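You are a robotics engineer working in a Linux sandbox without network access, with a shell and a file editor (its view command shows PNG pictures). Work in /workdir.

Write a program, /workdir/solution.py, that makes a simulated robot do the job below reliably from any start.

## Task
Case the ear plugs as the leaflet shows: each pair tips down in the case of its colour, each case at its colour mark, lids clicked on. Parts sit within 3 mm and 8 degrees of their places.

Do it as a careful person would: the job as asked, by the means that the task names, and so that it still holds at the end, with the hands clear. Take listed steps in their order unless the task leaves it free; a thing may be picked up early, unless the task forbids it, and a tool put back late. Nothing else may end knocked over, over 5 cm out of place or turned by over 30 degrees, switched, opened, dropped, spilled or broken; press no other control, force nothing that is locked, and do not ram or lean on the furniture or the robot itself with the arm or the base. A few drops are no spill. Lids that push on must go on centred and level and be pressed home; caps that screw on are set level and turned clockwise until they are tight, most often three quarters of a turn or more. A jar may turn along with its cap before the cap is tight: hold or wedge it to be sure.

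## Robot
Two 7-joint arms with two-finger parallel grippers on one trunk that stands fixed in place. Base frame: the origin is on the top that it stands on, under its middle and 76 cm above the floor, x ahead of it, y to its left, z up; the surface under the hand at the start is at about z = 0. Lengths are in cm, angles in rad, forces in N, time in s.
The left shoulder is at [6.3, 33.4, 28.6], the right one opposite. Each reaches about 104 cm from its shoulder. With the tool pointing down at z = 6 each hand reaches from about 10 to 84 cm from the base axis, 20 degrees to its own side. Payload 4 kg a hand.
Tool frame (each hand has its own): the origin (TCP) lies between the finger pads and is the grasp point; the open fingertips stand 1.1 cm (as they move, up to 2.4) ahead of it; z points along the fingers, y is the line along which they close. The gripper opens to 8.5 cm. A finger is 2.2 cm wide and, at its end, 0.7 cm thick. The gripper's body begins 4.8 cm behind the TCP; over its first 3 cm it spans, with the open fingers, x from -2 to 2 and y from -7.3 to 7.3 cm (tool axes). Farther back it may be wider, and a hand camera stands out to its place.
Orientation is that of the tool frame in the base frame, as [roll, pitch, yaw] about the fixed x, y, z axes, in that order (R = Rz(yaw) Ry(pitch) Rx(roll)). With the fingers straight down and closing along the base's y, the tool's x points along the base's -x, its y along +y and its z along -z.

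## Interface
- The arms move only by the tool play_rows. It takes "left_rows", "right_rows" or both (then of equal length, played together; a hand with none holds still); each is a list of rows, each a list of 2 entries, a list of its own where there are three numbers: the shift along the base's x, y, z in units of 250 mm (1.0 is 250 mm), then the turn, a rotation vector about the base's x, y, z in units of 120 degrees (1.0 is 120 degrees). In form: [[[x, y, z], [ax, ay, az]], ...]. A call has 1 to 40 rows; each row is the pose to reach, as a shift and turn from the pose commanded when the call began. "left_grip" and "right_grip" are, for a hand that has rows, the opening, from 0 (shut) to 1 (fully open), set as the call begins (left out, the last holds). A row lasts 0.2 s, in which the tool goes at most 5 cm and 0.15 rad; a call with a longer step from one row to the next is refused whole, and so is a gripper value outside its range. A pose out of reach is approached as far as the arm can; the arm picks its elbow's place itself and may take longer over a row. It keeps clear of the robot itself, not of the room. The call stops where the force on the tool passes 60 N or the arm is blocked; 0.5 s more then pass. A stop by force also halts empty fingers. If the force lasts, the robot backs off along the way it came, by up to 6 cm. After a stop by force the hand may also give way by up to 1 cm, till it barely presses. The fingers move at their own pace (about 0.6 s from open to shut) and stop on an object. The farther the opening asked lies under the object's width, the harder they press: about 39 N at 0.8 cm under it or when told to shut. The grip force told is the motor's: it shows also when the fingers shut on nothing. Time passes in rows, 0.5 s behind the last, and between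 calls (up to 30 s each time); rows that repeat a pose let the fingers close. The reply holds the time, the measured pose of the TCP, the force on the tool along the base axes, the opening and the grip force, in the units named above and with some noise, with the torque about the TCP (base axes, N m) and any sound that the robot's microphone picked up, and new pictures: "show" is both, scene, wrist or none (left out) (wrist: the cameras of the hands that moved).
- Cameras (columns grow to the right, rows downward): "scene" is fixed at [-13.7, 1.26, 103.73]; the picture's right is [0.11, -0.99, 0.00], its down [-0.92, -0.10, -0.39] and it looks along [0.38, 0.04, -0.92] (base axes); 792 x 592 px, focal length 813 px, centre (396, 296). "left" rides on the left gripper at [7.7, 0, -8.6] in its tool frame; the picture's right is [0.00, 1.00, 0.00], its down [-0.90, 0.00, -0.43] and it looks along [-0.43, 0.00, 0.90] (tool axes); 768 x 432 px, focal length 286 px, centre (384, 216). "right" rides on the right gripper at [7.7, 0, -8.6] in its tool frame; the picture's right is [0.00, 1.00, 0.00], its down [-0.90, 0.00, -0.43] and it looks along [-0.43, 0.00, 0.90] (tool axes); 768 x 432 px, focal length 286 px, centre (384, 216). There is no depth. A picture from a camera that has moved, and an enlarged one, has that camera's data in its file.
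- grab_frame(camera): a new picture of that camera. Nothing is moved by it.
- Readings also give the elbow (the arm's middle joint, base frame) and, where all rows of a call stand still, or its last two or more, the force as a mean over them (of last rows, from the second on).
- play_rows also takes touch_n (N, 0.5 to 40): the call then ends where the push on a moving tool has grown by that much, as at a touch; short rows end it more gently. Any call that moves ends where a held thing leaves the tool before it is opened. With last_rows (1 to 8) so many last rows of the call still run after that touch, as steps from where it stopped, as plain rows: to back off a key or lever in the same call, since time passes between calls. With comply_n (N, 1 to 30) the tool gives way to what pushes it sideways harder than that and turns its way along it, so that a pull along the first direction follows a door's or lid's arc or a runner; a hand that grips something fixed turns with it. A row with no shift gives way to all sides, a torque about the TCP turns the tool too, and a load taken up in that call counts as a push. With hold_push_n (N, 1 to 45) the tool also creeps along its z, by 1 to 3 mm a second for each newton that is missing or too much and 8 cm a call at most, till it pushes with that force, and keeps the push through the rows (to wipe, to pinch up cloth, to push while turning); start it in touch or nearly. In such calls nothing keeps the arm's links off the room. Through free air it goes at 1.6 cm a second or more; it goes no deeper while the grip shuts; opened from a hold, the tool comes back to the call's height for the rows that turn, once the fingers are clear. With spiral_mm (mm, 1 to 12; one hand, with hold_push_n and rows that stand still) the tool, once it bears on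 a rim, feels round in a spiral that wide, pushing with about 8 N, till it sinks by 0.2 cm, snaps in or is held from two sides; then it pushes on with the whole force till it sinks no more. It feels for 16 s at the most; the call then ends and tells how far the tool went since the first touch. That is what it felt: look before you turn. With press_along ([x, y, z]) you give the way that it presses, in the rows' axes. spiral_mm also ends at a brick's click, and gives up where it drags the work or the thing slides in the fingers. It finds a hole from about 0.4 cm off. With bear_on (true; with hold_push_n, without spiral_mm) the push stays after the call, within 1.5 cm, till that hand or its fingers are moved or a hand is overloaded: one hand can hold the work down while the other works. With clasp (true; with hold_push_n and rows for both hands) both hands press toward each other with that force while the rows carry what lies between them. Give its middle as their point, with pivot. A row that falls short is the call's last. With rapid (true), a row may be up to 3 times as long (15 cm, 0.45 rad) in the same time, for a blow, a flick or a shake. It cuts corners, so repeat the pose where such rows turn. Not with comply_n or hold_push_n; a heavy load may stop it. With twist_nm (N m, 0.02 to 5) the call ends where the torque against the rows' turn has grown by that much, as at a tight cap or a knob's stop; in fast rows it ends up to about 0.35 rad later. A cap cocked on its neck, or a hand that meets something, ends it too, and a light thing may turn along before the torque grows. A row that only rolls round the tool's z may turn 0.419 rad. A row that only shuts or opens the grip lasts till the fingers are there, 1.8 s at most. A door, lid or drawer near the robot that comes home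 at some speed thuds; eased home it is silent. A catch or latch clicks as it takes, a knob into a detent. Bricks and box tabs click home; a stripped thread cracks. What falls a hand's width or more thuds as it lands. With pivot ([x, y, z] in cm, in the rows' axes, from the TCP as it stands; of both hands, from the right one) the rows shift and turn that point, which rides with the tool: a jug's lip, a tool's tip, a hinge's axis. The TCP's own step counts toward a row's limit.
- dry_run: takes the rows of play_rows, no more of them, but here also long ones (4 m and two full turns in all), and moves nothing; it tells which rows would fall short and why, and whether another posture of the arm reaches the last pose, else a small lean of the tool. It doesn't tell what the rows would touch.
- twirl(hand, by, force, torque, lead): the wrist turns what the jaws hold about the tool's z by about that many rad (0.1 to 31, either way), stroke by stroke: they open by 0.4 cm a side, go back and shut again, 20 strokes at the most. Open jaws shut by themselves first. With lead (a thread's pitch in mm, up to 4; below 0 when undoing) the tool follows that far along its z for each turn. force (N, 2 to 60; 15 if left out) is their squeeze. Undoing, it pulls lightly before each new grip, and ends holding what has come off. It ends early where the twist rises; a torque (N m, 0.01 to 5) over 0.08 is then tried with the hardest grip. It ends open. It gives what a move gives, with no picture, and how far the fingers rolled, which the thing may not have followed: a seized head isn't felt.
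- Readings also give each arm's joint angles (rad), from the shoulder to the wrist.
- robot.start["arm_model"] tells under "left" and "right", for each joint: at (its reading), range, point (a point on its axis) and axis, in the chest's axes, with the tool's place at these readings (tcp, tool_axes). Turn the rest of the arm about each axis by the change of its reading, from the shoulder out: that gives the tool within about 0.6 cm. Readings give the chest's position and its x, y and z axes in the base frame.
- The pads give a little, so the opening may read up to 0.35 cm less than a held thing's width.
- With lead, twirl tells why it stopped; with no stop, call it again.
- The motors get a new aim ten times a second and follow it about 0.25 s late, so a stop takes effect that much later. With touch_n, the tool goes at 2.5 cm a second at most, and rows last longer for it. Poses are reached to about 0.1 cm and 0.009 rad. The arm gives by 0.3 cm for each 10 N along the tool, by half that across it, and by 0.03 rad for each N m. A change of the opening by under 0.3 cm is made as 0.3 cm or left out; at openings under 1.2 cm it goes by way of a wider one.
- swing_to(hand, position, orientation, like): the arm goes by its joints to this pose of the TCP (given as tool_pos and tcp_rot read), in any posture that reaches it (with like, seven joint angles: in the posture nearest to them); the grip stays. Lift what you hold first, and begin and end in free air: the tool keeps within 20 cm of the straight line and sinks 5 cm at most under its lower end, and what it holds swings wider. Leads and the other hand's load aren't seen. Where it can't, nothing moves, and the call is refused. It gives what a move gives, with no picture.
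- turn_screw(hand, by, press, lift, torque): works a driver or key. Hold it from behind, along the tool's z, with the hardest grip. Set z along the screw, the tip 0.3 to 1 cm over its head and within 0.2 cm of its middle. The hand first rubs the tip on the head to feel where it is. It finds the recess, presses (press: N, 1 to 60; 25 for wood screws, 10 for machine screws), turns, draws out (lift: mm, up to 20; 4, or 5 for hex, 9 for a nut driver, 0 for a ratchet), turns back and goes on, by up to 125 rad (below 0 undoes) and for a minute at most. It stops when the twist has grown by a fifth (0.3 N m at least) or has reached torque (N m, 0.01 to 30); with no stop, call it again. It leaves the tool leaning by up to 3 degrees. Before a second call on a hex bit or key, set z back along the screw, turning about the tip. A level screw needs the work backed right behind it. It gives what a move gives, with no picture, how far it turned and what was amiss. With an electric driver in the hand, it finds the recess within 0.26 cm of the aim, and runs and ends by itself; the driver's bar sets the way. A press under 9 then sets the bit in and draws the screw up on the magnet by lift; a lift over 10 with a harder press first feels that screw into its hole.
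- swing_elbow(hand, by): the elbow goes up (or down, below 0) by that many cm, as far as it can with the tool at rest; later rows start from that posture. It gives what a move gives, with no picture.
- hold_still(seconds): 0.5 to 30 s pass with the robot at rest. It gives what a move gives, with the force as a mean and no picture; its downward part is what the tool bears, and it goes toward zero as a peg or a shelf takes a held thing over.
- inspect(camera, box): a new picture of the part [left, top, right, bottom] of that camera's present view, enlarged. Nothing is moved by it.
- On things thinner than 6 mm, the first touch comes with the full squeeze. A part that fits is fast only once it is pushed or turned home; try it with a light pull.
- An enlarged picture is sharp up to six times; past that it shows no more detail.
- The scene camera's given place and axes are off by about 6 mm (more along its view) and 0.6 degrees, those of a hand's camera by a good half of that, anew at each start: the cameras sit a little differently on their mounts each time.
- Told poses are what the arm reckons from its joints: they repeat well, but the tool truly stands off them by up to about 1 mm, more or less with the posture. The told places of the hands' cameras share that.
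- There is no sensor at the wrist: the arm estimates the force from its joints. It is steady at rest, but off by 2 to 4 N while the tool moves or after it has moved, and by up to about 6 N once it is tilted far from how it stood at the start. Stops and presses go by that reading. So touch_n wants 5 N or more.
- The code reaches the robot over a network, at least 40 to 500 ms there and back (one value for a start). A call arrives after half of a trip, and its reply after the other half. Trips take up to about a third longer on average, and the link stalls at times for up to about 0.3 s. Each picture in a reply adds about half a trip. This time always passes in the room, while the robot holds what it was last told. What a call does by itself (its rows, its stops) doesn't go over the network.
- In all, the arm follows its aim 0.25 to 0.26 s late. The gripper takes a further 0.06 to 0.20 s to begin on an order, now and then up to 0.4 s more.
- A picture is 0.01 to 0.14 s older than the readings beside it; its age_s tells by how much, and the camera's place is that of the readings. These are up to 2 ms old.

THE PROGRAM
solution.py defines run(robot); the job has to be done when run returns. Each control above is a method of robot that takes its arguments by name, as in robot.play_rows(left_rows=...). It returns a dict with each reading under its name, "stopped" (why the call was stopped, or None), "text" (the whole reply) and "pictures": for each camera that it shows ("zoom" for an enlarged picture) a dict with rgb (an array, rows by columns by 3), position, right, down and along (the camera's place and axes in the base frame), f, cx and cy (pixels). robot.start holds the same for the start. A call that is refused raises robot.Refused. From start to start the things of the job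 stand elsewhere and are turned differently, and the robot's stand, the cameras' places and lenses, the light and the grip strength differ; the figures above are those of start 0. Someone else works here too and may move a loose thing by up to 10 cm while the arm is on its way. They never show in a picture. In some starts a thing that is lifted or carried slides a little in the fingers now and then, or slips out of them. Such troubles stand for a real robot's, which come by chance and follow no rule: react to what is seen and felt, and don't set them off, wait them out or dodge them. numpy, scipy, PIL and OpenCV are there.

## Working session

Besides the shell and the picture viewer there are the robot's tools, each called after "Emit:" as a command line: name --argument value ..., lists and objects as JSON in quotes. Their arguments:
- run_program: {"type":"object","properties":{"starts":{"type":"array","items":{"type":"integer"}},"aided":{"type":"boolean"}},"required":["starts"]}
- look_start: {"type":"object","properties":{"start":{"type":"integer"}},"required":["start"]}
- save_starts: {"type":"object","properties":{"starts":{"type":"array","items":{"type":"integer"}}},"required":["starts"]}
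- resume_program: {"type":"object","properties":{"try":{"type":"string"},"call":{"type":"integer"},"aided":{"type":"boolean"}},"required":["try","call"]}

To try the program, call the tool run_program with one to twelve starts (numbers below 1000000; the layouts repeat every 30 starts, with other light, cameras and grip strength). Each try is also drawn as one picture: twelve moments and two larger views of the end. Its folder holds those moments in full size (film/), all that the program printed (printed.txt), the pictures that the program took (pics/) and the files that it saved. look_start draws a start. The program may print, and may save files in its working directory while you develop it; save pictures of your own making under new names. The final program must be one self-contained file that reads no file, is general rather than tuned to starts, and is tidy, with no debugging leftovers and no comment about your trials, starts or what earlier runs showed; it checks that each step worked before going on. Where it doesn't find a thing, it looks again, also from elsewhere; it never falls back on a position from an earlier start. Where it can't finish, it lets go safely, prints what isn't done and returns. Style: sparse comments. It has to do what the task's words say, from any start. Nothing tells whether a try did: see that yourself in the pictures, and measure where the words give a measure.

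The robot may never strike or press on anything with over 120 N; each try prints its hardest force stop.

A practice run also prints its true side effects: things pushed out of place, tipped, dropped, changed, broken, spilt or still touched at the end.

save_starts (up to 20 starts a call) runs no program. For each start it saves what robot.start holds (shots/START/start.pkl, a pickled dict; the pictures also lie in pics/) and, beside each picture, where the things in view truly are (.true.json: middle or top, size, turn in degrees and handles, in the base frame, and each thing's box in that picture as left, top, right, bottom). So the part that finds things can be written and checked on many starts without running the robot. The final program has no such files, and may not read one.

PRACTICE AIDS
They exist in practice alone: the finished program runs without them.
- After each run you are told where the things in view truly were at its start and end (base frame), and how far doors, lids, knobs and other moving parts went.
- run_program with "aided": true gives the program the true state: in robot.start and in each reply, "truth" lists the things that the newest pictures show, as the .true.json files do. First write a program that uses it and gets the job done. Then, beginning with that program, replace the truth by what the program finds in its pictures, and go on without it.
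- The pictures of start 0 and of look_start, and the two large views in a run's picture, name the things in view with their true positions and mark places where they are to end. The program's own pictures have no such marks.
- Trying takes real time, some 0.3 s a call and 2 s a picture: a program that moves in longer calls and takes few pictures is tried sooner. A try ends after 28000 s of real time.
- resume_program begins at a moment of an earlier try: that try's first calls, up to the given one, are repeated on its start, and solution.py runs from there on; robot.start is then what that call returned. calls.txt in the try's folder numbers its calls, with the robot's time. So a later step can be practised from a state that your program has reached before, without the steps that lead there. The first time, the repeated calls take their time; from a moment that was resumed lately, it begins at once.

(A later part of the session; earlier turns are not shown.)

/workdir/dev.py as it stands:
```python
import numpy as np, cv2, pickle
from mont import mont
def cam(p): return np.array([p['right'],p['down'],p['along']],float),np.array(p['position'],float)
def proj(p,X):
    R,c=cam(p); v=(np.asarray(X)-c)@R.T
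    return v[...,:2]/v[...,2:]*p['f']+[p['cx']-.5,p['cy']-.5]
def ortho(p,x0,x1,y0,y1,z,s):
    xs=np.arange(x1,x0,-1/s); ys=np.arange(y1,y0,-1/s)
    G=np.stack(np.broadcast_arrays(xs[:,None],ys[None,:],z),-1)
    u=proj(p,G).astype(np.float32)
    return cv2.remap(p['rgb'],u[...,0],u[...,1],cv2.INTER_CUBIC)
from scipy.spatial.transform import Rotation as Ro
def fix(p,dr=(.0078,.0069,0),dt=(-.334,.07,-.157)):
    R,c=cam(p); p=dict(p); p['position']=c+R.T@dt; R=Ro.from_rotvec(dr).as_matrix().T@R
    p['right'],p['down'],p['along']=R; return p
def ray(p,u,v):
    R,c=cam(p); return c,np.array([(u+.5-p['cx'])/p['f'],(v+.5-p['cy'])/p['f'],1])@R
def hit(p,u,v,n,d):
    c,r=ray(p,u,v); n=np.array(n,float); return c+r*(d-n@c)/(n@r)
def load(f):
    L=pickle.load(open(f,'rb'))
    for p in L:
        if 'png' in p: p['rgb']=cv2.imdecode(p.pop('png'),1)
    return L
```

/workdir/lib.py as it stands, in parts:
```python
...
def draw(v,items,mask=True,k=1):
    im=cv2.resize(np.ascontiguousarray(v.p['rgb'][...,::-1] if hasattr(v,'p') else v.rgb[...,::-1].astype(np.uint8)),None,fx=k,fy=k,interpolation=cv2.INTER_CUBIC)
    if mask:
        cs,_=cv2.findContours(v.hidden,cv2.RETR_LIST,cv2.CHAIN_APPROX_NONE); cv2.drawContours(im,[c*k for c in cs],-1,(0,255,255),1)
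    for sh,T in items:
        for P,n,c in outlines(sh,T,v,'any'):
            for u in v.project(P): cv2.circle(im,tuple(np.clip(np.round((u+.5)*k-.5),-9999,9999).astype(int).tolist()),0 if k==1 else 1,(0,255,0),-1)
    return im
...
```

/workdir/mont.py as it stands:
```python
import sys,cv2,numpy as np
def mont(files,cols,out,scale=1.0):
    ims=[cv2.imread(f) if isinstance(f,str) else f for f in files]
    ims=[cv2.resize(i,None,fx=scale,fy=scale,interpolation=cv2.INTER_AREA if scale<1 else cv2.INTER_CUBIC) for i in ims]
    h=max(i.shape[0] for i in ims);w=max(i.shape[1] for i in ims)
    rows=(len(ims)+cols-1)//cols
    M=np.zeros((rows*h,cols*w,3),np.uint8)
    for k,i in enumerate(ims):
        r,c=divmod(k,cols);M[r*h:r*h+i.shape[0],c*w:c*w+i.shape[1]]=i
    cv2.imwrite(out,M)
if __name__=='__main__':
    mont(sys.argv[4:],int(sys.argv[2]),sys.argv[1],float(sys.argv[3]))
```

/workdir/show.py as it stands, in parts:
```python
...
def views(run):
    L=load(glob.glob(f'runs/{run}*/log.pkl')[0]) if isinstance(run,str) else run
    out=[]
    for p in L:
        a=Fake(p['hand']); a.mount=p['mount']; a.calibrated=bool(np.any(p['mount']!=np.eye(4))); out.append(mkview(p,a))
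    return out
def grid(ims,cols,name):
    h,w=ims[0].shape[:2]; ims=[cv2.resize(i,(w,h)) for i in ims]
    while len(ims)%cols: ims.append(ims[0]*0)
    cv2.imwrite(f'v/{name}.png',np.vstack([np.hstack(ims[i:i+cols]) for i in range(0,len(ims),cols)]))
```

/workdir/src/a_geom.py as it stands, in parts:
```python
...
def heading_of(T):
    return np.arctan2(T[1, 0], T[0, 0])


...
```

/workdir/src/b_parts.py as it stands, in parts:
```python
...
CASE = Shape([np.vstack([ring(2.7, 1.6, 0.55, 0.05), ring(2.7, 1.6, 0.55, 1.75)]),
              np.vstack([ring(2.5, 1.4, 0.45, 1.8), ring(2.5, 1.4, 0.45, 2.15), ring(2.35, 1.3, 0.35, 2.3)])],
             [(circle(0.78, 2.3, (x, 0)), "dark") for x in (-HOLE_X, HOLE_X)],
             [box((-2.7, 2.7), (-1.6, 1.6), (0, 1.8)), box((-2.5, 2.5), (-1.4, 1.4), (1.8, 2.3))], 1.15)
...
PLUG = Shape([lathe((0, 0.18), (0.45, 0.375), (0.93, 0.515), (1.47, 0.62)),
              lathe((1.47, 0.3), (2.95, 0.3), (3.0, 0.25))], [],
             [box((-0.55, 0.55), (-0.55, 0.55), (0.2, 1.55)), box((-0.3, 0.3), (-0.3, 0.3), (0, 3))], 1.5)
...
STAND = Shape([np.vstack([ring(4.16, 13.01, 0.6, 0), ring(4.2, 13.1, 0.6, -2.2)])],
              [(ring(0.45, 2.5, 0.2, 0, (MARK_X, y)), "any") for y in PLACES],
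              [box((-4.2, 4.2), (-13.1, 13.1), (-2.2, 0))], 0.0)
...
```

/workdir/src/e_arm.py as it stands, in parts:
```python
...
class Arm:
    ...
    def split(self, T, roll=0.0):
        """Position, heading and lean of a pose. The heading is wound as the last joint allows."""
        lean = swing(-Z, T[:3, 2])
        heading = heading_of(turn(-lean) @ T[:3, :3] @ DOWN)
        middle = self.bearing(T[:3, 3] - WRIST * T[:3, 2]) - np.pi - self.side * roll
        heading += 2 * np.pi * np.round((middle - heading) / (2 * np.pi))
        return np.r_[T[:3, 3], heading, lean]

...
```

```bash
cd /workdir && cat src/f_plan.py src/x_debug.py && cat dbg.py show.py sm.py o.sh && ls runs | tail -20
```

```text
# ---------------------------------------------------------------- grasps and clearance

FAR = 2.5
HOVER = 3.5
WIDTH_OF_STEM = 0.55


def grown(boxes, margin):
    boxes = np.array(boxes).reshape(-1, 4, 4)
    boxes[:, :3, :3] *= 1 + margin / np.linalg.norm(boxes[:, :3, :3], axis=1, keepdims=True)
    return boxes


def gaps(A, B):
    """For each box of B, how far at least it is from all boxes of A, up to FAR. Below 0 they overlap."""
    A = np.reshape(A, (-1, 4, 4))
    apart = A[:, None, :3, 3] - B[:, :3, 3]
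    i, j = np.nonzero((abs(apart) - abs(A[:, None, :3, :3]).sum(3) - abs(B[:, :3, :3]).sum(2)).max(2) < FAR)
    edges = np.concatenate([A[i, :3, :3], B[j, :3, :3]], 2)
    sides = unit(edges.transpose(0, 2, 1))
    axes = np.concatenate([sides, np.cross(sides[:, :3, None], sides[:, None, 3:]).reshape(-1, 9, 3)], 1)
    along = abs(axes @ apart[i, j, :, None])[..., 0] - abs(axes @ edges).sum(2)
    least = np.full(len(B), FAR)
    np.minimum.at(least, j, ((along - 1e-4) / (norm(axes) + 1e-9)).max(1))
    return least


def gripper(opening):
    return np.concatenate([fingers(opening), HAND])


def lowest(boxes):
    return np.min(boxes[:, 2, 3] - abs(boxes[:, 2, :3]).sum(1))


def backed_off(T, by):
    """The pose drawn back upward, square to the line along which the fingers close."""
    return shifted(T, by * unit(Z - T[:3, 1] * T[2, 1]))


def crowding(T, width, opening, obstacles):
    """How tight it is for the hand to come down to a pose and shut there; infinite if it would touch."""
    swept = [backed_off(T, by) @ gripper(opening) for by in (0, 1.5, HOVER, 7)]
    swept += [T @ fingers(w) for w in (width, (width + opening) / 2)]
    room = gaps(np.concatenate(swept), obstacles)
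    return np.sum(np.maximum(0, 1 - room / 0.8) ** 2) if room.min() > 0 else np.inf


@dataclass
class Grasp:
    """The tool's pose in a thing's frame, once the shutting fingers have turned the thing by twist.

    Only some grasps let the thing be put in its place.
    """
    pose: np.ndarray
    twist: np.ndarray
    width: float
    cost: float
    seats: bool


def grasps(thing):
    up = thing.pose[2, :3]
    found = []

    def add(tip, closing, approach, width, cost, seats, twist=0.0):
        tilt = angle(-approach, up)
        if tilt < rad(62) and abs(closing @ up) < 0.6:
            T = pose(tip - approach * fingertip(width), np.c_[np.cross(closing, approach), closing, approach])
            turned = nudged(np.eye(4), np.r_[0, 0, 0, up * twist], Z * thing.shape.middle)
            found.append(Grasp(T, turned, width, cost + 2 * abs(twist) + (tilt / rad(50)) ** 2, seats))

    leans = rad(np.arange(-60, 61, 10))
    standing = thing.tilt < rad(45)
    if thing.kind == "plug":
        sides, twists, asides = [(Y, 1.2), (-Y, 1.2)], rad((0, 20, -20, 35, -35)), (0, 0.4, -0.4, 0.8, -0.8)
        turns = np.arange(0, 360, 15) if standing else (90, 270, 80, 100, 260, 280)
        shifts = (0, 0.35, -0.35) if standing else (0, 0.25, -0.25, 0.5, -0.5, 0.75, -0.75)
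        for a, lean, aside, higher in itertools.product(rad(turns), leans[1:-1], shifts, (0, 0.25)):
            closing = turn(Z * a) @ X
            approach = turn(closing * lean) @ -Z
            tip = Z * (max(1.9, 1.7 + 0.56 * np.tan(abs(lean))) + higher) + aside * np.cross(closing, approach)
            cost = (lean / rad(45)) ** 2 + abs(aside) + 4 * higher + 2 * abs(closing @ up)
            add(tip, closing, approach, WIDTH_OF_STEM, cost, True)
    else:
        sides, twists, asides = [(Y, 3.2), (-Y, 3.2), (X, 5.4), (-X, 5.4)], (0,), (0,)
        for (closing, width), lean, aside in itertools.product(sides if standing else [], leans[2:-2], (0, 1, -1)):
            height = (0.9 if thing.kind == "case" else 0.55) + 1.1 * np.sin(abs(lean))
            tip = Z * height + np.cross(closing, Z) * aside * (1.0 if width < 4 else 0.4)
            add(tip, closing, turn(closing * lean) @ -Z, width, (lean / rad(35)) ** 2 + 0.8 * abs(aside), width < 4)
    for (closing, width), lean, aside, twist in itertools.product([] if standing else sides, leans, asides, twists):
        approach = turn(closing * lean) @ unit(closing * (closing @ up) - up)
        tip = Z * thing.shape.middle + 0.25 * approach + aside * np.cross(closing, approach)
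        add(tip, closing, approach, width, abs(aside), False, twist)
    return sorted(found, key=lambda grasp: grasp.cost)


@dataclass
class Plan:
    cost: float
    arm: Arm
    thing: Thing
    grasp: Grasp
    opening: float
    goal: np.ndarray

    @property
    def pick(self):
        return self.thing.pose @ self.grasp.twist @ self.grasp.pose


def plans(thing, goals, obstacles, arms, reluctance):
    """Ways to move a thing to one of the (pose, cost) pairs that goals gives for a grasp."""
    found = []
    for grasp in grasps(thing):
        if len({id(plan.grasp) for plan in found}) > 8 and grasp.cost + 0.6 > min(plan.cost for plan in found):
            break
        pick, options = thing.pose @ grasp.twist @ grasp.pose, goals(grasp)
        able = [arm for arm in arms if options and max(arm.strain(pick), arm.strain(backed_off(pick, 7))) < 1]
        if not able:
            continue
        tight, opening = min((crowding(pick, grasp.width, grasp.width + slack, obstacles) + extra, grasp.width + slack)
                             for slack, extra in ((1.5, 0), (0.8, 0.6)))
        for goal, extra in options if tight < np.inf else []:
            place = goal @ grasp.pose
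            cost = grasp.cost + tight + extra + crowding(place, grasp.width, grasp.width + 1, obstacles)
            for arm in able if cost < np.inf else []:
                strains = np.array([arm.strain(pick), arm.strain(place), arm.strain(shifted(place, Z * HOVER))])
                travel = abs(arm.split(pick)[3] - arm.split(place)[3]) / 15
                if strains.max() < 1:
                    found.append(Plan(cost + reluctance(arm, pick) + strains @ strains + travel,
                                      arm, thing, grasp, opening, goal))
    return found


import pickle, sys, time, traceback
_run=run
MAXFAIL=3
def run(robot):
    log=[]; out=open('out.txt','w'); st={'truth':[], 'calls':0,'t':0}
    NAMES={'case':'sample case','plug':'sample ear plug','lid':'sample case lid'}
    def pr(*a): print(f"[{st['calls']} {st['t']:.0f}s]",*a,file=out,flush=True)
    class Spy:
        start=robot.start; Refused=robot.Refused
        def __getattr__(s,n):
            def call(**k):
                r=getattr(robot,n)(**k); st['calls']+=1; st['t']=r.get('time',st['t']) or st['t']
                if n in('grab_frame','inspect'):
                    st['pic']=next(iter(r['pictures'].values())); st['truth']=r.get('truth') or []
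                else:
                    extra=[l[:230] for l in r['text'].split('\n') if l and 'joints allow' not in l and not l.startswith(('left_','right_','chest','time','truth','head'))]
                    if n=='dry_run': extra=[l for l in extra if 'every row is in reach' not in l][:1]
                    if extra: pr('    .',n,[r.get(h+'_contact_force') for h in('left','right') if h+'_rows' in k],extra)
                return r
            return call
    def tr(th):
        ts=[t for t in st['truth'] if t['name']==NAMES[th.kind]]
        s=f"{th.name} {th.centre.round(2)} tilt {np.degrees(th.tilt):.0f} sc {th.score:.2f}"
        if not ts: return s
        t=min(ts,key=lambda t:norm(th.centre-t['centre']))
        dy=(np.degrees(heading_of(th.pose))-t['yaw']+90)%180-90 if th.kind!='plug' else 0
        return s+f" | err {(th.centre-t['centre']).round(2)} ttilt {t['tilt']} dyaw {dy:.1f}"
    def wrap(o,n,after=None,before=None):
        f=getattr(o,n) if not isinstance(o,dict) else o[n]
        def g(*a,**k):
            if before: before(*a,**k)
            r=f(*a,**k)
            if after: after(r,*a,**k)
            return r
        setattr(o,n,g) if not isinstance(o,dict) else o.__setitem__(n,g)
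    G=Job.work.__globals__
    def looked(v,arm,*a,**k):
        p=dict(st['pic']); f=sys._getframe(2)
        while f.f_code.co_name in('g','<listcomp>','<lambda>'): f=f.f_back
        job=st.get('job'); step=st.get('step')
        p.update(name=f.f_code.co_name,hand=arm.name,tool=arm.pose.copy(),opening=arm.opening,truth=st['truth'],call=st['calls'],mount=arm.mount.copy(),
                 stand=None if job.stand is None else job.stand.copy(),step=step and (step.kind,step.colour,step.place),
                 held=job.held and (job.held.kind,job.held.colour,job.held_pose.copy()),thing=st.get('thing') and (st['thing'].kind,st['thing'].colour,st['thing'].pose.copy()),
                 placed=[(t.kind,t.colour,t.pose) for t in job.placed()],loose=[(t.kind,t.colour,t.pose.copy(),t.score) for t in job.loose],board=job.board,leaflet=job.leaflet)
        p['png']=cv2.imencode('.png',p.pop('rgb'))[1]; log.append(p); st.setdefault('alltruth',[]).extend(st['truth'])
    wrap(Arm,'look',looked)
    wrap(Job,'work',before=lambda job:st.update(job=job))
    wrap(Job,'carry_out',before=lambda job,s:(st.update(step=s),pr('==',s.case,s.kind)))
    wrap(Job,'line_up',before=lambda job,p:st.update(thing=p.thing),after=lambda r,*a:r or pr('  replan'))
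    wrap(G,'calibrate',lambda r,arm,*a:pr('cal',arm.name,r[0][:3,3].round(2),round(r[1],2),arm.mount[:3,3].round(2),rotvec(arm.mount[:3,:3]).round(3)))
    def stock(r,job,*a):
        st['truth']=st.pop('alltruth',[])[::-1]
        pr('stock',' '.join(f'{t.colour[0]}{t.kind[0]}{t.score:.2f}' for t in job.loose), 'leaflet',None if job.leaflet is None else (job.leaflet-job.stand)[:2,3].round(1))
    wrap(Job,'take_stock',stock)
    def chosen(r,job,s):
        p=r[0]; a=p.arm.split(p.pick); b=p.arm.split(p.goal@p.grasp.pose)
        pr('  plan',p.arm.name,'direct' if r[1] else 'ASIDE',f'cost {p.cost:.1f} open {p.opening:.1f} at',p.thing.centre.round(1),f'head {np.degrees(a[3]):.0f}>{np.degrees(b[3]):.0f} lean {np.degrees(norm(a[4:])):.0f}>{np.degrees(norm(b[4:])):.0f}')
    wrap(Job,'choose',chosen)
    wrap(G,'measure',lambda r,*a:pr('  seen',tr(r)))
    def held(r,th,T,v):
        pr('  held',tr(Thing(th.kind,th.colour,r,agreement(th.shape,r,[v],th.colour))),'moved',(r-T)[:3,3].round(2),'w',v.arm.opening)
    wrap(G,'measure_held',held)
    wrap(Job,'lower',lambda r,job,T,past:pr(f'  lower short {r:.2f} off',(job.arm.pose@job.held_pose-T)[:2,3].round(2),'stand',job.stand[:2,3].round(2)))
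    wrap(G,'fit',lambda r,*a,**k:st.update(fit=r))
    wrap(Job,'sits',lambda r,job,s:pr('  sits',r,(st['fit'][0]-job.stand@s.place)[:2,3].round(2),tr(Thing(s.kind,s.colour,job.stand@s.place,st['fit'][1]))))
    wrap(Job,'check_stand',lambda r,job:pr('  stand',(st['fit'][0]-job.stand)[:2,3].round(2) if norm((st['fit'][0]-job.stand)[:3,3])<1 else 'unseen',round(st['fit'][1],2)))
    def failed(job):
        pr('  FAIL',sys.exc_info()[1],'w',job.arm.opening); st['fails']=st.get('fails',0)+1
        if st['fails']>MAXFAIL: raise RuntimeError('too many failures')
    wrap(Job,'recover',before=failed)
    t0=time.process_time()
    try: _run(Spy())
    except Exception as e: pr(traceback.format_exc()[-900:] if 'too many' not in str(e) else 'ABORT'); print('CRASH')
    finally:
        pr('cpu',round(time.process_time()-t0)); pickle.dump(log,open('log.pkl','wb'))
from show import *
import collections
class R0: pass
def blank():
    r=R0(); r.start=pickle.load(open('shots/0/start.pkl','rb')); return Job(r)
def state(V,k):
    j=blank(); p=V[k].p; j.stand=p['stand']; j.list_steps(V[1:7]); j.board=p.get('board'); j.leaflet=p.get('leaflet')
    for s in j.steps: s.done=any(s.kind==a and norm((j.stand@s.place-T)[:3,3])<.5 for a,b,T in p['placed'])
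    j.loose=[Thing(*t) for t in p.get('loose',[])]; return j
def why(j,th,goals,arms=None):
    ob=j.obstacles(th); c=collections.Counter(); arms=arms or j.arms
    for g in grasps(th):
        pick=th.pose@g.twist@g.pose; o=goals(g)
        if not o: c['nogoal']+=1; continue
        if min(max(a.strain(pick),a.strain(backed_off(pick,7))) for a in arms)>=1: c['strain']+=1; continue
        if crowding(pick,g.width,g.width+.8,ob)==np.inf:
            B=np.concatenate([backed_off(pick,b)@gripper(g.width+.8) for b in(0,1.5,3.5,7)]); r=gaps(B,ob); k=np.argmin(r)
            c['pick%d/%d'%(k,np.argmin(gaps(ob[k],B))%18)]+=1; continue
        ok=[goal for goal,e in o if crowding(goal@g.pose,g.width,g.width+1,ob)<np.inf]
        if not ok:
            c['place']+=1; continue
        if not any(max(a.strain(pick),a.strain(goal@g.pose))<1 for a in arms for goal in ok): c['strain2']+=1; continue
        c['ok']+=1
    print(th.name,th.centre.round(1),round(np.degrees(th.tilt)),dict(c.most_common()))
from lib import *
def views(run):
    L=load(glob.glob(f'runs/{run}*/log.pkl')[0]) if isinstance(run,str) else run
    out=[]
    for p in L:
        a=Fake(p['hand']); a.mount=p['mount']; a.calibrated=bool(np.any(p['mount']!=np.eye(4))); out.append(mkview(p,a))
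    return out
def grid(ims,cols,name):
    h,w=ims[0].shape[:2]; ims=[cv2.resize(i,(w,h)) for i in ims]
    while len(ims)%cols: ims.append(ims[0]*0)
    cv2.imwrite(f'v/{name}.png',np.vstack([np.hstack(ims[i:i+cols]) for i in range(0,len(ims),cols)]))
# sm.py RUNPREFIX: short summary of runs
import sys,glob,re,numpy as np
for d in sorted(glob.glob(f'runs/{sys.argv[1]}*')):
    L=open(d+'/out.txt').read().split('\n'); print('##',d.split('/')[1],L[-2][:40]); step=''
    for l in L:
        m=re.match(r'\[(\d+) \d+s\] +(.*)',l)
        if not m:
            if l: print('     ',l[:150])
            continue
        c,t=m.groups(); show=False
        if t.startswith('=='): step=t[3:]; continue
        e=re.search(r'err \[(.*?)\]',t); e=np.array(e.group(1).split(),float) if e else np.zeros(3)
        sc=re.search(r'sc (\S+)',t); sc=float(sc.group(1)) if sc else 1
        if t.startswith(('FAIL','replan','ABORT','Trace')): show=True
        elif t.startswith('plan'): show='ASIDE' in t or float(re.search(r'cost (\S+)',t).group(1))>4
        elif t.startswith('seen'): show=abs(e).max()>.25 or sc<.7
        elif t.startswith('held'):
            mv=np.array(re.search(r'moved \[(.*?)\]',t).group(1).split(),float); show=abs(e[:2]).max()>.2 or abs(e[2])>.33 or abs(mv).max()>.27 or sc<(.3 if 'plug' in t else .65)
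        elif t.startswith('lower'): show=float(t.split()[2])>(.45 if 'lid' in step else .2)
        elif t.startswith('sits'): show='False' in t or abs(e).max()>.25 or sc<(.8 if 'plug' in step else .55)
        elif t.startswith('stand'): show='unseen' not in t and (float(t.split()[-1])<.55 or abs(np.array(re.search(r'\[(.*?)\]',t).group(1).split(),float)).max()>.2)
        elif t.startswith('cal'): show=float(re.search(r'\] (\S+) \[',t).group(1))<.8
        elif t.startswith('.'): show='dry_run' not in t and not ('lid' in step and 'as much as was asked' in t and 'heard' not in t) and not ('snap' in t and 'lid' in step)
        if show: print(f' {c} {step}:',re.sub(r'; the commanded.*|play_rows','',re.sub(r' +',' ',t)).replace('the force on the tool changed by as much as was asked','touch')[:170])
#!/bin/bash
# o.sh RUN [from-pattern]
cat runs/$1*/out.txt | sed 's/; the commanded pose now lies.*//; s/the force on the tool changed by as much as was asked/touch/; s/play_rows//' | cut -c1-${W:-200} | sed -n "/${2:-.}/,\$p"
010_start4
010_start7
012_start4
013_start0
014_start0
015_start0
016_start0
017_start12
017_start15
017_start7
018_start12
018_start15
018_start17
018_start7
019_start12
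019_start14
019_start15
019_start17
019_start23
019_start27
```

```bash
cd /workdir && W=190 ./o.sh 019_start27 | head -50; cat lib.py; ls runs/019_start27 runs/019_start27/film; df -h /workdir | tail -1; nproc
```

```text
[23 38s] cal right [24.24 -4.92  3.1 ] 0.91 [-0.07 -0.21  1.05] [ 0.001  0.    -0.002]
[42 53s] stock rc0.77 tc0.71 pc0.74 wc0.75 cl0.84 cl0.76 cl0.47 leaflet [17.2 17.5]
[42 53s] == red case
[43 53s]     . dry_run [None] ['right hand would fall short: row 4, 5, 6 (row 4: the arm would meet the other arm; short by 1.0 cm and 0.157 rad; no clear posture reaches the last pose from 
[45 53s]   plan right direct cost 1.3 open 4.7 at [14.1 26.4  1.7] head -210>-270 lean 12>20
[51 69s]   seen red case [14.19 26.36  1.8 ] tilt 12 sc 0.90 | err [-0.01  0.06  0.  ] ttilt 12 dyaw 0.3
[59 81s]   held red case [17.63  4.45  7.01] tilt 0 sc 0.91 | err [-0.07 -0.05  0.01] ttilt 0 dyaw 0.5 moved [ 0.01  0.   -0.02] w 3.19
[60 81s]   stand unseen 0.91
[63 87s]     .  [[2.2, -0.4, 0.5]] ["stopped in row 6 (right hand): touch
[63 87s]   lower short 0.59 off [0.   0.02] stand [24.24 -4.92]
[68 92s]   held red case [17.61  4.41  7.08] tilt 0 sc 0.90 | err [-0.09  0.01 -0.02] ttilt 1 dyaw 0.0 moved [-0.06  0.    0.01] w 3.19
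[69 92s]   stand unseen 0.27
[72 98s]     .  [[2.8, -0.3, 1.2]] ["stopped in row 6 (right hand): touch
[72 98s]   lower short 0.58 off [-0.03 -0.04] stand [24.24 -4.92]
[77 102s]   held red case [17.76  4.42  7.05] tilt 0 sc 0.91 | err [-0.04  0.02  0.05] ttilt 0 dyaw 0.2 moved [0.04 0.   0.02] w 3.19
[78 102s]   stand unseen 0.27
[81 109s]     .  [[0.8, -1.2, 1.6]] ["stopped in row 5 (right hand): touch
[81 109s]   lower short 0.63 off [ 0.04 -0.01] stand [24.24 -4.92]
[82 110s]   FAIL the red case doesn't go home w 3.19
[87 120s]     .  [[1.5, 0.2, 1.5]] ["stopped in row 9 (right hand): touch
[87 120s]   lower short 0.04 off [-0.06  0.04] stand [24.24 -4.92]
[91 124s]     . dry_run [None] ['right hand would fall short: row 2, 3, 4 (row 2: the arm would meet the other arm; short by 2.8 cm and 0.087 rad; no clear posture reaches the last pose from
[93 124s]   plan right direct cost 2.3 open 4.7 at [14.2 26.4  1.8] head -210>-270 lean 11>20
[99 129s]   seen red case [14.16 26.45  1.8 ] tilt 12 sc 0.89 | err [-0.04  0.05  0.  ] ttilt 12 dyaw 0.6
[107 142s]   held red case [17.67  4.37  7.  ] tilt 0 sc 0.90 | err [-0.03 -0.03 -0.  ] ttilt 1 dyaw 0.3 moved [-0.04  0.   -0.  ] w 3.19
[108 142s]   stand unseen 0.27
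[111 148s]     .  [[3.4, -1.8, 1.0]] ["stopped in row 5 (right hand): touch
[111 148s]   lower short 0.56 off [ 0.   -0.04] stand [24.24 -4.92]
[116 152s]   held red case [17.74  4.4   7.04] tilt 0 sc 0.91 | err [-0.06 -0.   -0.06] ttilt 1 dyaw 0.2 moved [ 0.01  0.   -0.02] w 3.19
[117 152s]   stand unseen 0.91
[120 159s]     .  [[2.3, -1.9, 1.9]] ["stopped in row 6 (right hand): touch
[120 159s]   lower short 0.59 off [-0.   -0.01] stand [24.24 -4.92]
[125 163s]   held red case [17.77  4.44  7.11] tilt 0 sc 0.91 | err [-0.03 -0.06  0.01] ttilt 1 dyaw 0.6 moved [0.   0.   0.03] w 3.19
[126 163s]   stand unseen 0.29
[129 169s]     .  [[1.8, -0.6, 2.7]] ["stopped in row 5 (right hand): touch
[129 169s]   lower short 0.64 off [-0. -0.] stand [24.24 -4.92]
[130 171s]   FAIL the red case doesn't go home w 3.19
[135 181s]     .  [[1.6, -1.2, 3.0]] ["stopped in row 9 (right hand): touch
[135 181s]   lower short 0.04 off [0.04 0.1 ] stand [24.24 -4.92]
[139 185s]     . dry_run [None] ['right hand would fall short: row 2, 3, 4 (row 2: the arm would meet the other arm; short by 2.8 cm and 0.07 rad; no clear posture reaches the last pose from
[140 185s]     . dry_run [None] ["right hand would fall short: row 5, 6, 7 (row 5: the arm would meet the robot's body; short by 0.3 cm and 1.117 rad; another posture of the arm reaches the 
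[142 185s]   plan right direct cost 3.3 open 4.7 at [14.2 26.5  1.8] head -210>-270 lean 12>20
[148 190s]   seen red case [14.22 26.6   1.81] tilt 12 sc 0.89 | err [0.02 0.   0.01] ttilt 12 dyaw 0.5
[156 202s]   held red case [17.68  4.34  7.  ] tilt 0 sc 0.88 | err [-0.02 -0.06  0.  ] ttilt 1 dyaw 0.8 moved [-0.01  0.   -0.01] w 3.19
[157 202s]   stand unseen 0.28
[160 209s]     .  [[3.4, -0.3, 1.1]] ["stopped in row 6 (right hand): touch
[160 209s]   lower short 0.56 off [-0.01 -0.06] stand [24.24 -4.92]
[165 213s]   held red case [17.69  4.41  7.09] tilt 0 sc 0.89 | err [-0.01  0.01 -0.01] ttilt 0 dyaw 0.3 moved [-0.03  0.   -0.02] w 3.19
[166 213s]   stand unseen 0.29
[169 220s]     .  [[1.4, 0.3, -0.4]] ["stopped in row 6 (right hand): touch
import glob,pickle,time,sys,os
for _f in sorted(glob.glob('/workdir/src/[a-w]_*.py')): exec(compile(open(_f).read(),_f,'exec'))
from dev import load
from mont import mont
STANDS={4:(24.3,-5),15:(24.3,-5),18:(24.3,-5),27:(24.3,-5),7:(29.3,-5),12:(24.3,5),17:(24.3,5),0:(29.3,0),14:(29.3,0),23:(29.3,0),28:(24.3,0)}
class Fake:
    def __init__(s,name): s.name=name; s.mount=np.eye(4); s.calibrated=False
def mkview(p,arm):
    arm.pose,arm.opening=p['tool'],p['opening']; v=View(p,arm); v.p=p; return v
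def draw(v,items,mask=True,k=1):
    im=cv2.resize(np.ascontiguousarray(v.p['rgb'][...,::-1] if hasattr(v,'p') else v.rgb[...,::-1].astype(np.uint8)),None,fx=k,fy=k,interpolation=cv2.INTER_CUBIC)
    if mask:
        cs,_=cv2.findContours(v.hidden,cv2.RETR_LIST,cv2.CHAIN_APPROX_NONE); cv2.drawContours(im,[c*k for c in cs],-1,(0,255,255),1)
    for sh,T in items:
        for P,n,c in outlines(sh,T,v,'any'):
            for u in v.project(P): cv2.circle(im,tuple(np.clip(np.round((u+.5)*k-.5),-9999,9999).astype(int).tolist()),0 if k==1 else 1,(0,255,0),-1)
    return im
def sets():
    for f in sorted(glob.glob('/workdir/runs/009_*/log.pkl')+glob.glob('/workdir/runs/010_*/log.pkl')):
        yield int(f.split('start')[1].split('/')[0]),load(f)
NAMES={'case':'sample case','plug':'sample ear plug','lid':'sample case lid'}
def cmp(th,TR):
    ts=[t for t in TR if t['name']==NAMES[th.kind]]
    if not ts: return None,None,None,None
    t=min(ts,key=lambda t:norm(th.centre-t['centre']))
    dy=(np.degrees(heading_of(th.pose))-t['yaw']+90)%180-90 if th.kind!='plug' else 0
    return t,th.centre-t['centre'],np.degrees(th.tilt)-t['tilt'],dy
runs/019_start27:
calls.txt
film
film.png
log.pkl
out.txt
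pics
printed.txt
solution.py

runs/019_start27/film:
00_0s.png
01_20s.png
02_39s.png
03_60s.png
04_81s.png
05_98s.png
06_128s.png
07_152s.png
08_181s.png
09_213s.png
10_250s.png
11_294s.png
/dev/vda        252G  2.9G   79G   4% /
2
```

```bash
cd /workdir && cat > t6.py <<'E'
from dbg import *
V=views('019_start27')
for k,v in enumerate(V[:24]):
    p=v.p
    print(k,p['name'],p['call'],[ (t['name'][-10:],np.round(t['centre'],2).tolist(),t['yaw'],t['tilt']) for t in p['truth'] if 'stand' in t['name'] or 'holder' in t['name']], None if p['stand'] is None else (p['stand'][:3,3].round(2), round(np.degrees(heading_of(p['stand'])),2)))
print([t['name'] for t in V[3].p['truth']])
ks=[k for k,v in enumerate(V) if v.p['name'] in('check_hold','check_stand')][:2]
grid([draw(V[k],[(STAND,V[k].p['stand']),(CASE,V[k].p['tool']@V[k].p['held'][2])]) for k in ks]+[draw(V[k],[(STAND,V[ks[0]].p['stand'])]) for k in (2,4)],2,'a')
E
python3 t6.py
```

```text
0 find_stand 4 [] None
1 calibrate 8 [('mple stand', [24.3, -5.0, 2.0], -90.0, 0)] (array([24.12, -5.74,  3.1 ]), np.float64(-0.05))
2 calibrate 11 [('mple stand', [24.3, -5.0, 2.0], -90.0, 0)] (array([24.12, -5.74,  3.1 ]), np.float64(-0.05))
3 calibrate 14 [] (array([24.12, -5.74,  3.1 ]), np.float64(-0.05))
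4 calibrate 17 [('mple stand', [24.3, -5.0, 2.0], -90.0, 0)] (array([24.12, -5.74,  3.1 ]), np.float64(-0.05))
5 calibrate 20 [] (array([24.12, -5.74,  3.1 ]), np.float64(-0.05))
6 calibrate 23 [('mple stand', [24.3, -5.0, 2.0], -90.0, 0)] (array([24.12, -5.74,  3.1 ]), np.float64(-0.05))
7 survey 27 [('mple stand', [24.3, -5.0, 2.0], -90.0, 0)] (array([24.24, -4.92,  3.1 ]), np.float64(0.3))
8 survey 30 [('mple stand', [24.3, -5.0, 2.0], -90.0, 0)] (array([24.24, -4.92,  3.1 ]), np.float64(0.3))
9 survey 33 [('mple stand', [24.3, -5.0, 2.0], -90.0, 0)] (array([24.24, -4.92,  3.1 ]), np.float64(0.3))
10 survey 36 [('mple stand', [24.3, -5.0, 2.0], -90.0, 0)] (array([24.24, -4.92,  3.1 ]), np.float64(0.3))
11 survey 39 [('mple stand', [24.3, -5.0, 2.0], -90.0, 0)] (array([24.24, -4.92,  3.1 ]), np.float64(0.3))
12 survey 42 [('mple stand', [24.3, -5.0, 2.0], -90.0, 0)] (array([24.24, -4.92,  3.1 ]), np.float64(0.3))
13 line_up 49 [('mple stand', [24.3, -5.0, 2.0], -90.0, 0)] (array([24.24, -4.92,  3.1 ]), np.float64(0.3))
14 line_up 51 [('mple stand', [24.3, -5.0, 2.0], -90.0, 0)] (array([24.24, -4.92,  3.1 ]), np.float64(0.3))
15 check_hold 59 [('mple stand', [24.3, -5.0, 2.0], -90.0, 0)] (array([24.24, -4.92,  3.1 ]), np.float64(0.3))
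16 check_stand 60 [('mple stand', [24.3, -5.0, 2.0], -90.0, 0)] (array([24.24, -4.92,  3.1 ]), np.float64(0.3))
17 check_hold 68 [('mple stand', [24.3, -5.0, 2.0], -90.0, 0)] (array([24.24, -4.92,  3.1 ]), np.float64(0.3))
18 check_stand 69 [('mple stand', [24.3, -5.0, 2.0], -90.0, 0)] (array([24.24, -4.92,  3.1 ]), np.float64(0.3))
19 check_hold 77 [('mple stand', [24.3, -5.0, 2.0], -90.0, 0)] (array([24.24, -4.92,  3.1 ]), np.float64(0.3))
20 check_stand 78 [('mple stand', [24.3, -5.0, 2.0], -90.0, 0)] (array([24.24, -4.92,  3.1 ]), np.float64(0.3))
21 line_up 97 [('mple stand', [24.3, -5.0, 2.0], -90.0, 0)] (array([24.24, -4.92,  3.1 ]), np.float64(0.3))
22 line_up 99 [('mple stand', [24.3, -5.0, 2.0], -90.0, 0)] (array([24.24, -4.92,  3.1 ]), np.float64(0.3))
23 check_hold 107 [('mple stand', [24.3, -5.0, 2.0], -90.0, 0)] (array([24.24, -4.92,  3.1 ]), np.float64(0.3))
['sample case', 'sample ear plug', 'sample ear plug', 'sample case', 'sample ear plug', 'sample ear plug', 'sample case', 'sample ear plug', 'sample ear plug', 'sample case', 'sample ear plug', 'sample ear plug', 'sample case lid', 'sample case lid', 'sample case lid', 'sample case lid']
```

View /workdir/v/a.png

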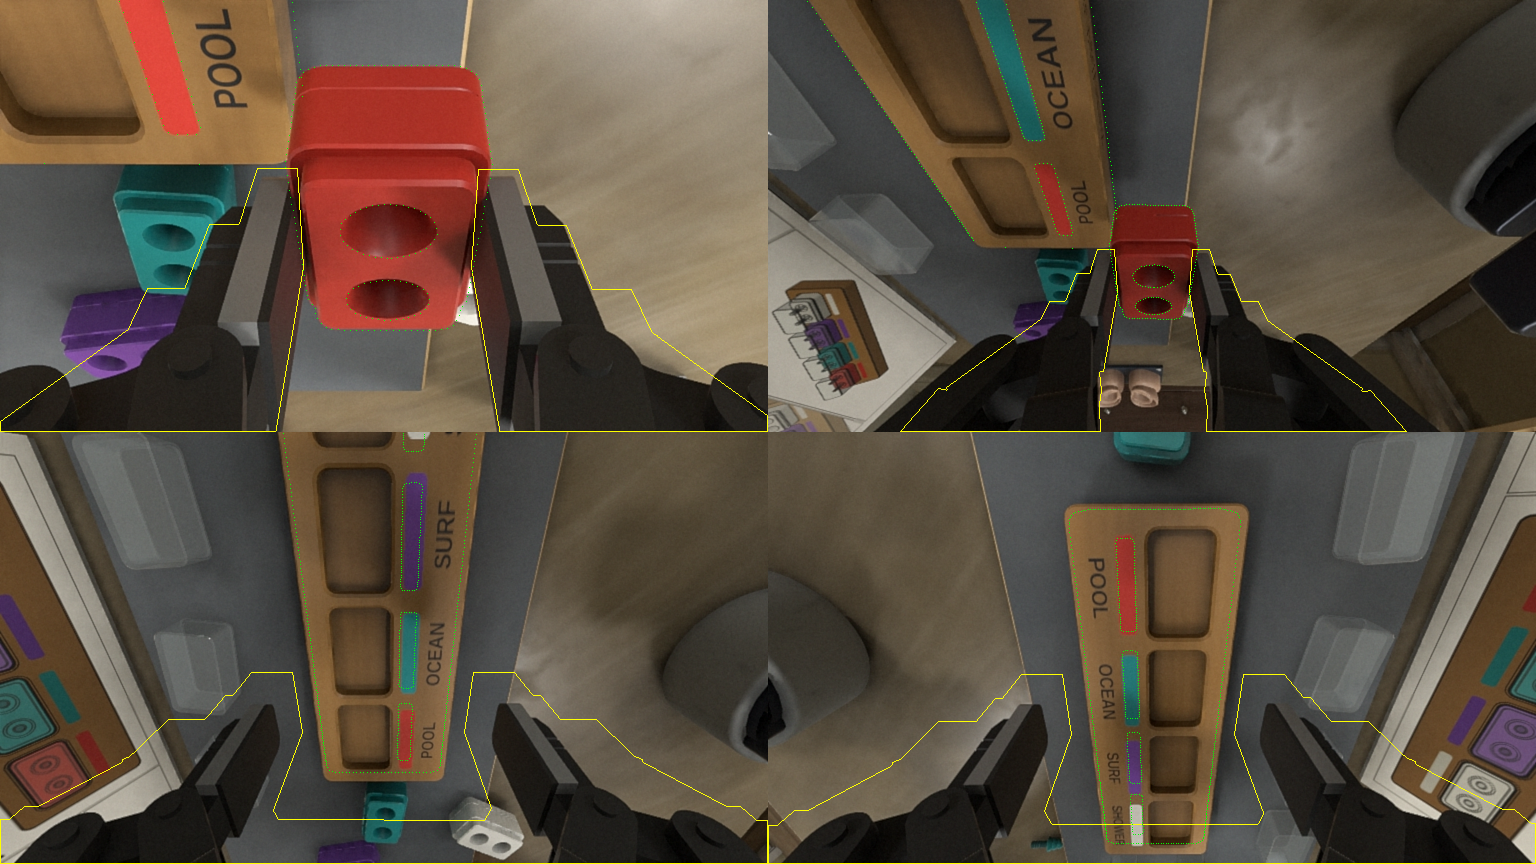

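```bash
cd /workdir && sed -n 58,66p runs/019_start27/calls.txt | cut -c1-220; cat > solution.py <<'E'
import numpy as np
def run(robot):
    def say(n,r): print(n,r['right_tool_pos'],r['right_contact_force'],r['right_grip_width'],[l[:260] for l in r['text'].split('\n') if l and not l.startswith(('left_','right_','chest','time','truth','head')) and 'joints allow' not in l])
    say('start',robot.start)
    r=robot.play_rows(right_rows=[[[0,0,0],[0,0,0]]]*3,hold_push_n=12,spiral_mm=3,press_along=[0,0,-1]); say('spiral',r); print(r['time'])
    r=robot.play_rows(right_rows=[[[0,0,0],[0,0,0]]]*3,right_grip=0.5); say('open',r)
    r=robot.play_rows(right_rows=[[[0,0,k/25],[0,0,0]] for k in (1.5,3,4)]); say('up',r)
E
```

```text
58 80.7 s play_rows
59 81.0 s inspect
60 81.4 s grab_frame
61 83.3 s play_rows
62 85.3 s play_rows
63 87.2 s play_rows
64 88.7 s play_rows
65 89.0 s dry_run
66 89.2 s dry_run
```

Emit:
resume_program --try "019_start27" --call 63

```text
start 27: the program ran to its end; ended at 94 s after 3 calls; force stops 0; side effects: none; picture: runs/020_start27/film.png
truly, at the start (base frame, cm): sample case middle [14.2, 26.3, 1.8], turned 148.0 degrees; sample ear plug middle [21.3, -32.4, 2.6], turned -90.0 degrees; sample ear plug middle [24.1, -26.5, 2.4], turned -159.0 degrees; sample case middle [24.3, 12.6, 2.1], turned 84.0 degrees; sample ear plug middle [14.0, -20.8, 0.6], turned -94.0 degrees; sample ear plug middle [27.9, -40.8, 1.5], turned -86.0 degrees; sample case middle [27.6, 20.4, 2.1], turned -167.0 degrees; sample ear plug middle [14.6, -38.3, 1.5], turned -127.0 degrees; sample ear plug middle [27.7, -28.2, 2.6], turned -90.0 degrees; sample case middle [15.7, 15.1, 2.1], turned -30.0 degrees; sample ear plug middle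 [32.7, -33.9, 2.4], turned 93.0 degrees; sample case lid middle [35.3, 8.2, 2.1], turned -86.0 degrees; sample case lid middle [35.3, -0.6, 2.1], turned -96.0 degrees; sample case lid middle [35.3, -9.4, 2.1], turned -87.0 degrees; sample case lid middle [35.3, -18.2, 2.1], turned -92.0 degrees; sampler leaflet middle [51.0, 8.5, 13.3], turned -90.0 degrees
truly, at the end (base frame, cm): sample case middle [25.4, 4.3, 3.5], turned 90.0 degrees; sample ear plug middle [21.3, -32.4, 2.6], turned -90.0 degrees; sample case middle [24.3, 12.6, 2.1], turned 84.0 degrees; sample ear plug middle [14.0, -20.8, 0.6], turned -94.0 degrees; sample ear plug middle [27.9, -40.8, 1.5], turned -86.0 degrees; sample case middle [27.6, 20.4, 2.1], turned -167.0 degrees; sample ear plug middle [14.6, -38.3, 1.5], turned -127.0 degrees; sample case middle [15.7, 15.1, 2.1], turned -30.0 degrees; sample ear plug middle [32.7, -33.9, 2.4], turned 93.0 degrees; sample case lid middle [35.3, 8.2, 2.1], turned -86.0 degrees; sample case lid middle [35.3, -0.6, 2.1], turned -96.0 degrees; sample case lid middle [35.3, -9.4, 2.1], turned -87.0 degrees; sample case lid middle [35.3, -18.2, 2.1], turned -92.0 degrees; sample stand middle [24.3, -5.0, 2.0], turned -90.0 degrees; grey parts board middle [27.5, -5.0, 1.4], turned -90.0 degrees; sampler leaflet middle [51.0, 8.5, 13.3], turned -90.0 degrees
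start [25.39, 3.61, 6.45] [2.2, -0.4, 0.5] 3.19 ["stopped in row 6 (right hand): the force on the tool changed by as much as was asked; the commanded pose now lies on the row's line, as far along as the tool got"]
spiral [25.41, 3.48, 5.77] [2.9, 0.1, 1.7] 3.19 ['the right tool went since the first touch: [0.01, -0.13, -0.66]', 'stopped in row 3 (right hand): it sank and bears again, or is held from two sides; the commanded pose is now the measured one']
91.1
open [25.41, 3.48, 5.77] [2.5, 0.4, 1.3] 4.29 []
up [25.41, 3.5, 9.8] [3.5, 0.3, -0.6] 4.29 []
```

```bash
cd /workdir && python3 sm.py 019_start17 | cut -c1-200; cat > t6.py <<'E'
from dbg import *
V=views('019_start17')
ks=[k for k,v in enumerate(V) if v.p['name']=='check_hold' and v.p['held'][0]=='plug']
print([(k,V[k].p['call'],V[k].p['held'][1]) for k in ks])
grid([draw(V[k],[(PLUG,V[k].p['tool']@V[k].p['held'][2])],False) for k in ks[-9:]],3,'a')
im=cv2.imread('v/a.png'); cv2.imwrite('v/a.png',cv2.resize(im,None,fx=.7,fy=.7,interpolation=cv2.INTER_AREA))
E
python3 t6.py
```

```text
## 019_start17 [533 721s] cpu 103
 291 purple plug: FAIL the purple plug can't be got at w 1.61
 313 purple plug: plan left ASIDE cost 2.4 open 2.7 at [ 14.1 -30.1 0.6] head -162>-180 lean 20>20
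 328 purple plug: .  [[0.8, 0.7, 0.0]] ["stopped in row 7 (left hand): touch
 338 purple plug: plan right direct cost 6.8 open 2.0 at [24.5 25.9 1.6] head -184>-225 lean 31>50
 375 white plug: held white plug [17.86 -3.24 7.93] tilt 34 sc 0.65 | err [ 0.06 -0.14 -0.27] ttilt 0 dyaw 0.0 moved [ 0.01 -0.99 0.02] w 0.53
 379 white plug: .  [[1.5, -2.6, 3.2]] ["stopped in row 4 (right hand): touch
 379 white plug: lower short 0.81 off [0.06 0.01] stand [24.33 5.07]
 384 white plug: held white plug [31. -3.1 7.87] tilt 0 sc 0.50 | err [ 0. 0.1 -0.63] ttilt 34 dyaw 0.0 moved [-0. 0. -0.33] w 0.53
 388 white plug: .  [[0.6, -0.8, 5.0]] ["stopped in row 6 (right hand): touch
 388 white plug: lower short 0.38 off [-0.09 -0.1 ] stand [24.33 5.07]
 393 white plug: held white plug [31.05 -3.02 8.11] tilt 0 sc 0.49 | err [ 0.05 0.08 -0.79] ttilt 34 dyaw 0.0 moved [ 0. 0. -0.11] w 0.53
 397 white plug: .  [[1.7, -3.4, 4.4]] ["stopped in row 6 (right hand): touch
 397 white plug: lower short 0.37 off [-0.04 0.08] stand [24.33 5.07]
 398 white plug: FAIL the white plug doesn't go home w 0.53
 450 white plug: .  [[0.7, -2.6, 2.6]] ["stopped in row 9 (right hand): touch
 471 white plug: .  [[1.9, 0.1, 4.0]] ["stopped in row 5 (right hand): touch
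 471 white plug: lower short 1.99 off [0.19 0.01] stand [24.33 5.07]
 479 white plug: .  [[1.0, 0.3, 4.4]] ["stopped in row 5 (right hand): touch
 479 white plug: lower short 1.99 off [-0.04 0.02] stand [24.33 5.07]
 487 white plug: .  [[2.2, 1.2, 3.1]] ["stopped in row 5 (right hand): touch
 487 white plug: lower short 2.07 off [-0.09 0.02] stand [24.33 5.07]
 488 white plug: FAIL the white plug doesn't go home w 0.53
 493 white plug: .  [[1.9, -0.4, 1.0]] ["stopped in row 7 (right hand): touch
 513 white plug: held white plug [17.79 -3.06 8.18] tilt 0 sc 0.24 | err [-0.01 -0.06 -0.12] ttilt 0 dyaw 0.0 moved [ 0. 0. -0.09] w 0.53
 516 white plug: .  [[1.4, -0.5, 3.6]] ["stopped in row 5 (right hand): touch
 516 white plug: lower short 1.93 off [-0.07 0.04] stand [24.33 5.07]
 521 white plug: held white plug [17.91 -3.09 8.13] tilt 0 sc 0.25 | err [ 0.01 0.01 -0.27] ttilt 0 dyaw 0.0 moved [ 0. 0. -0.1] w 0.53
 524 white plug: .  [[0.9, -0.9, 3.1]] ["stopped in row 5 (right hand): touch
 524 white plug: lower short 1.81 off [ 0.12 -0.01] stand [24.33 5.07]
 532 white plug: .  [[1.2, 0.2, 1.6]] ["stopped in row 5 (right hand): touch
 532 white plug: lower short 1.94 off [-0.06 0.06] stand [24.33 5.07]
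 533 white plug: FAIL the white plug doesn't go home w 0.53
 533 white plug: ABORT
[(47, 192, 'red'), (52, 215, 'red'), (57, 238, 'teal'), (62, 261, 'teal'), (67, 284, 'purple'), (80, 352, 'purple'), (85, 375, 'white'), (87, 384, 'white'), (89, 393, 'white'), (93, 468, 'white'), (95, 476, 'white'), (97, 484, 'white'), (101, 513, 'white'), (103, 521, 'white'), (105, 529, 'white')]
```

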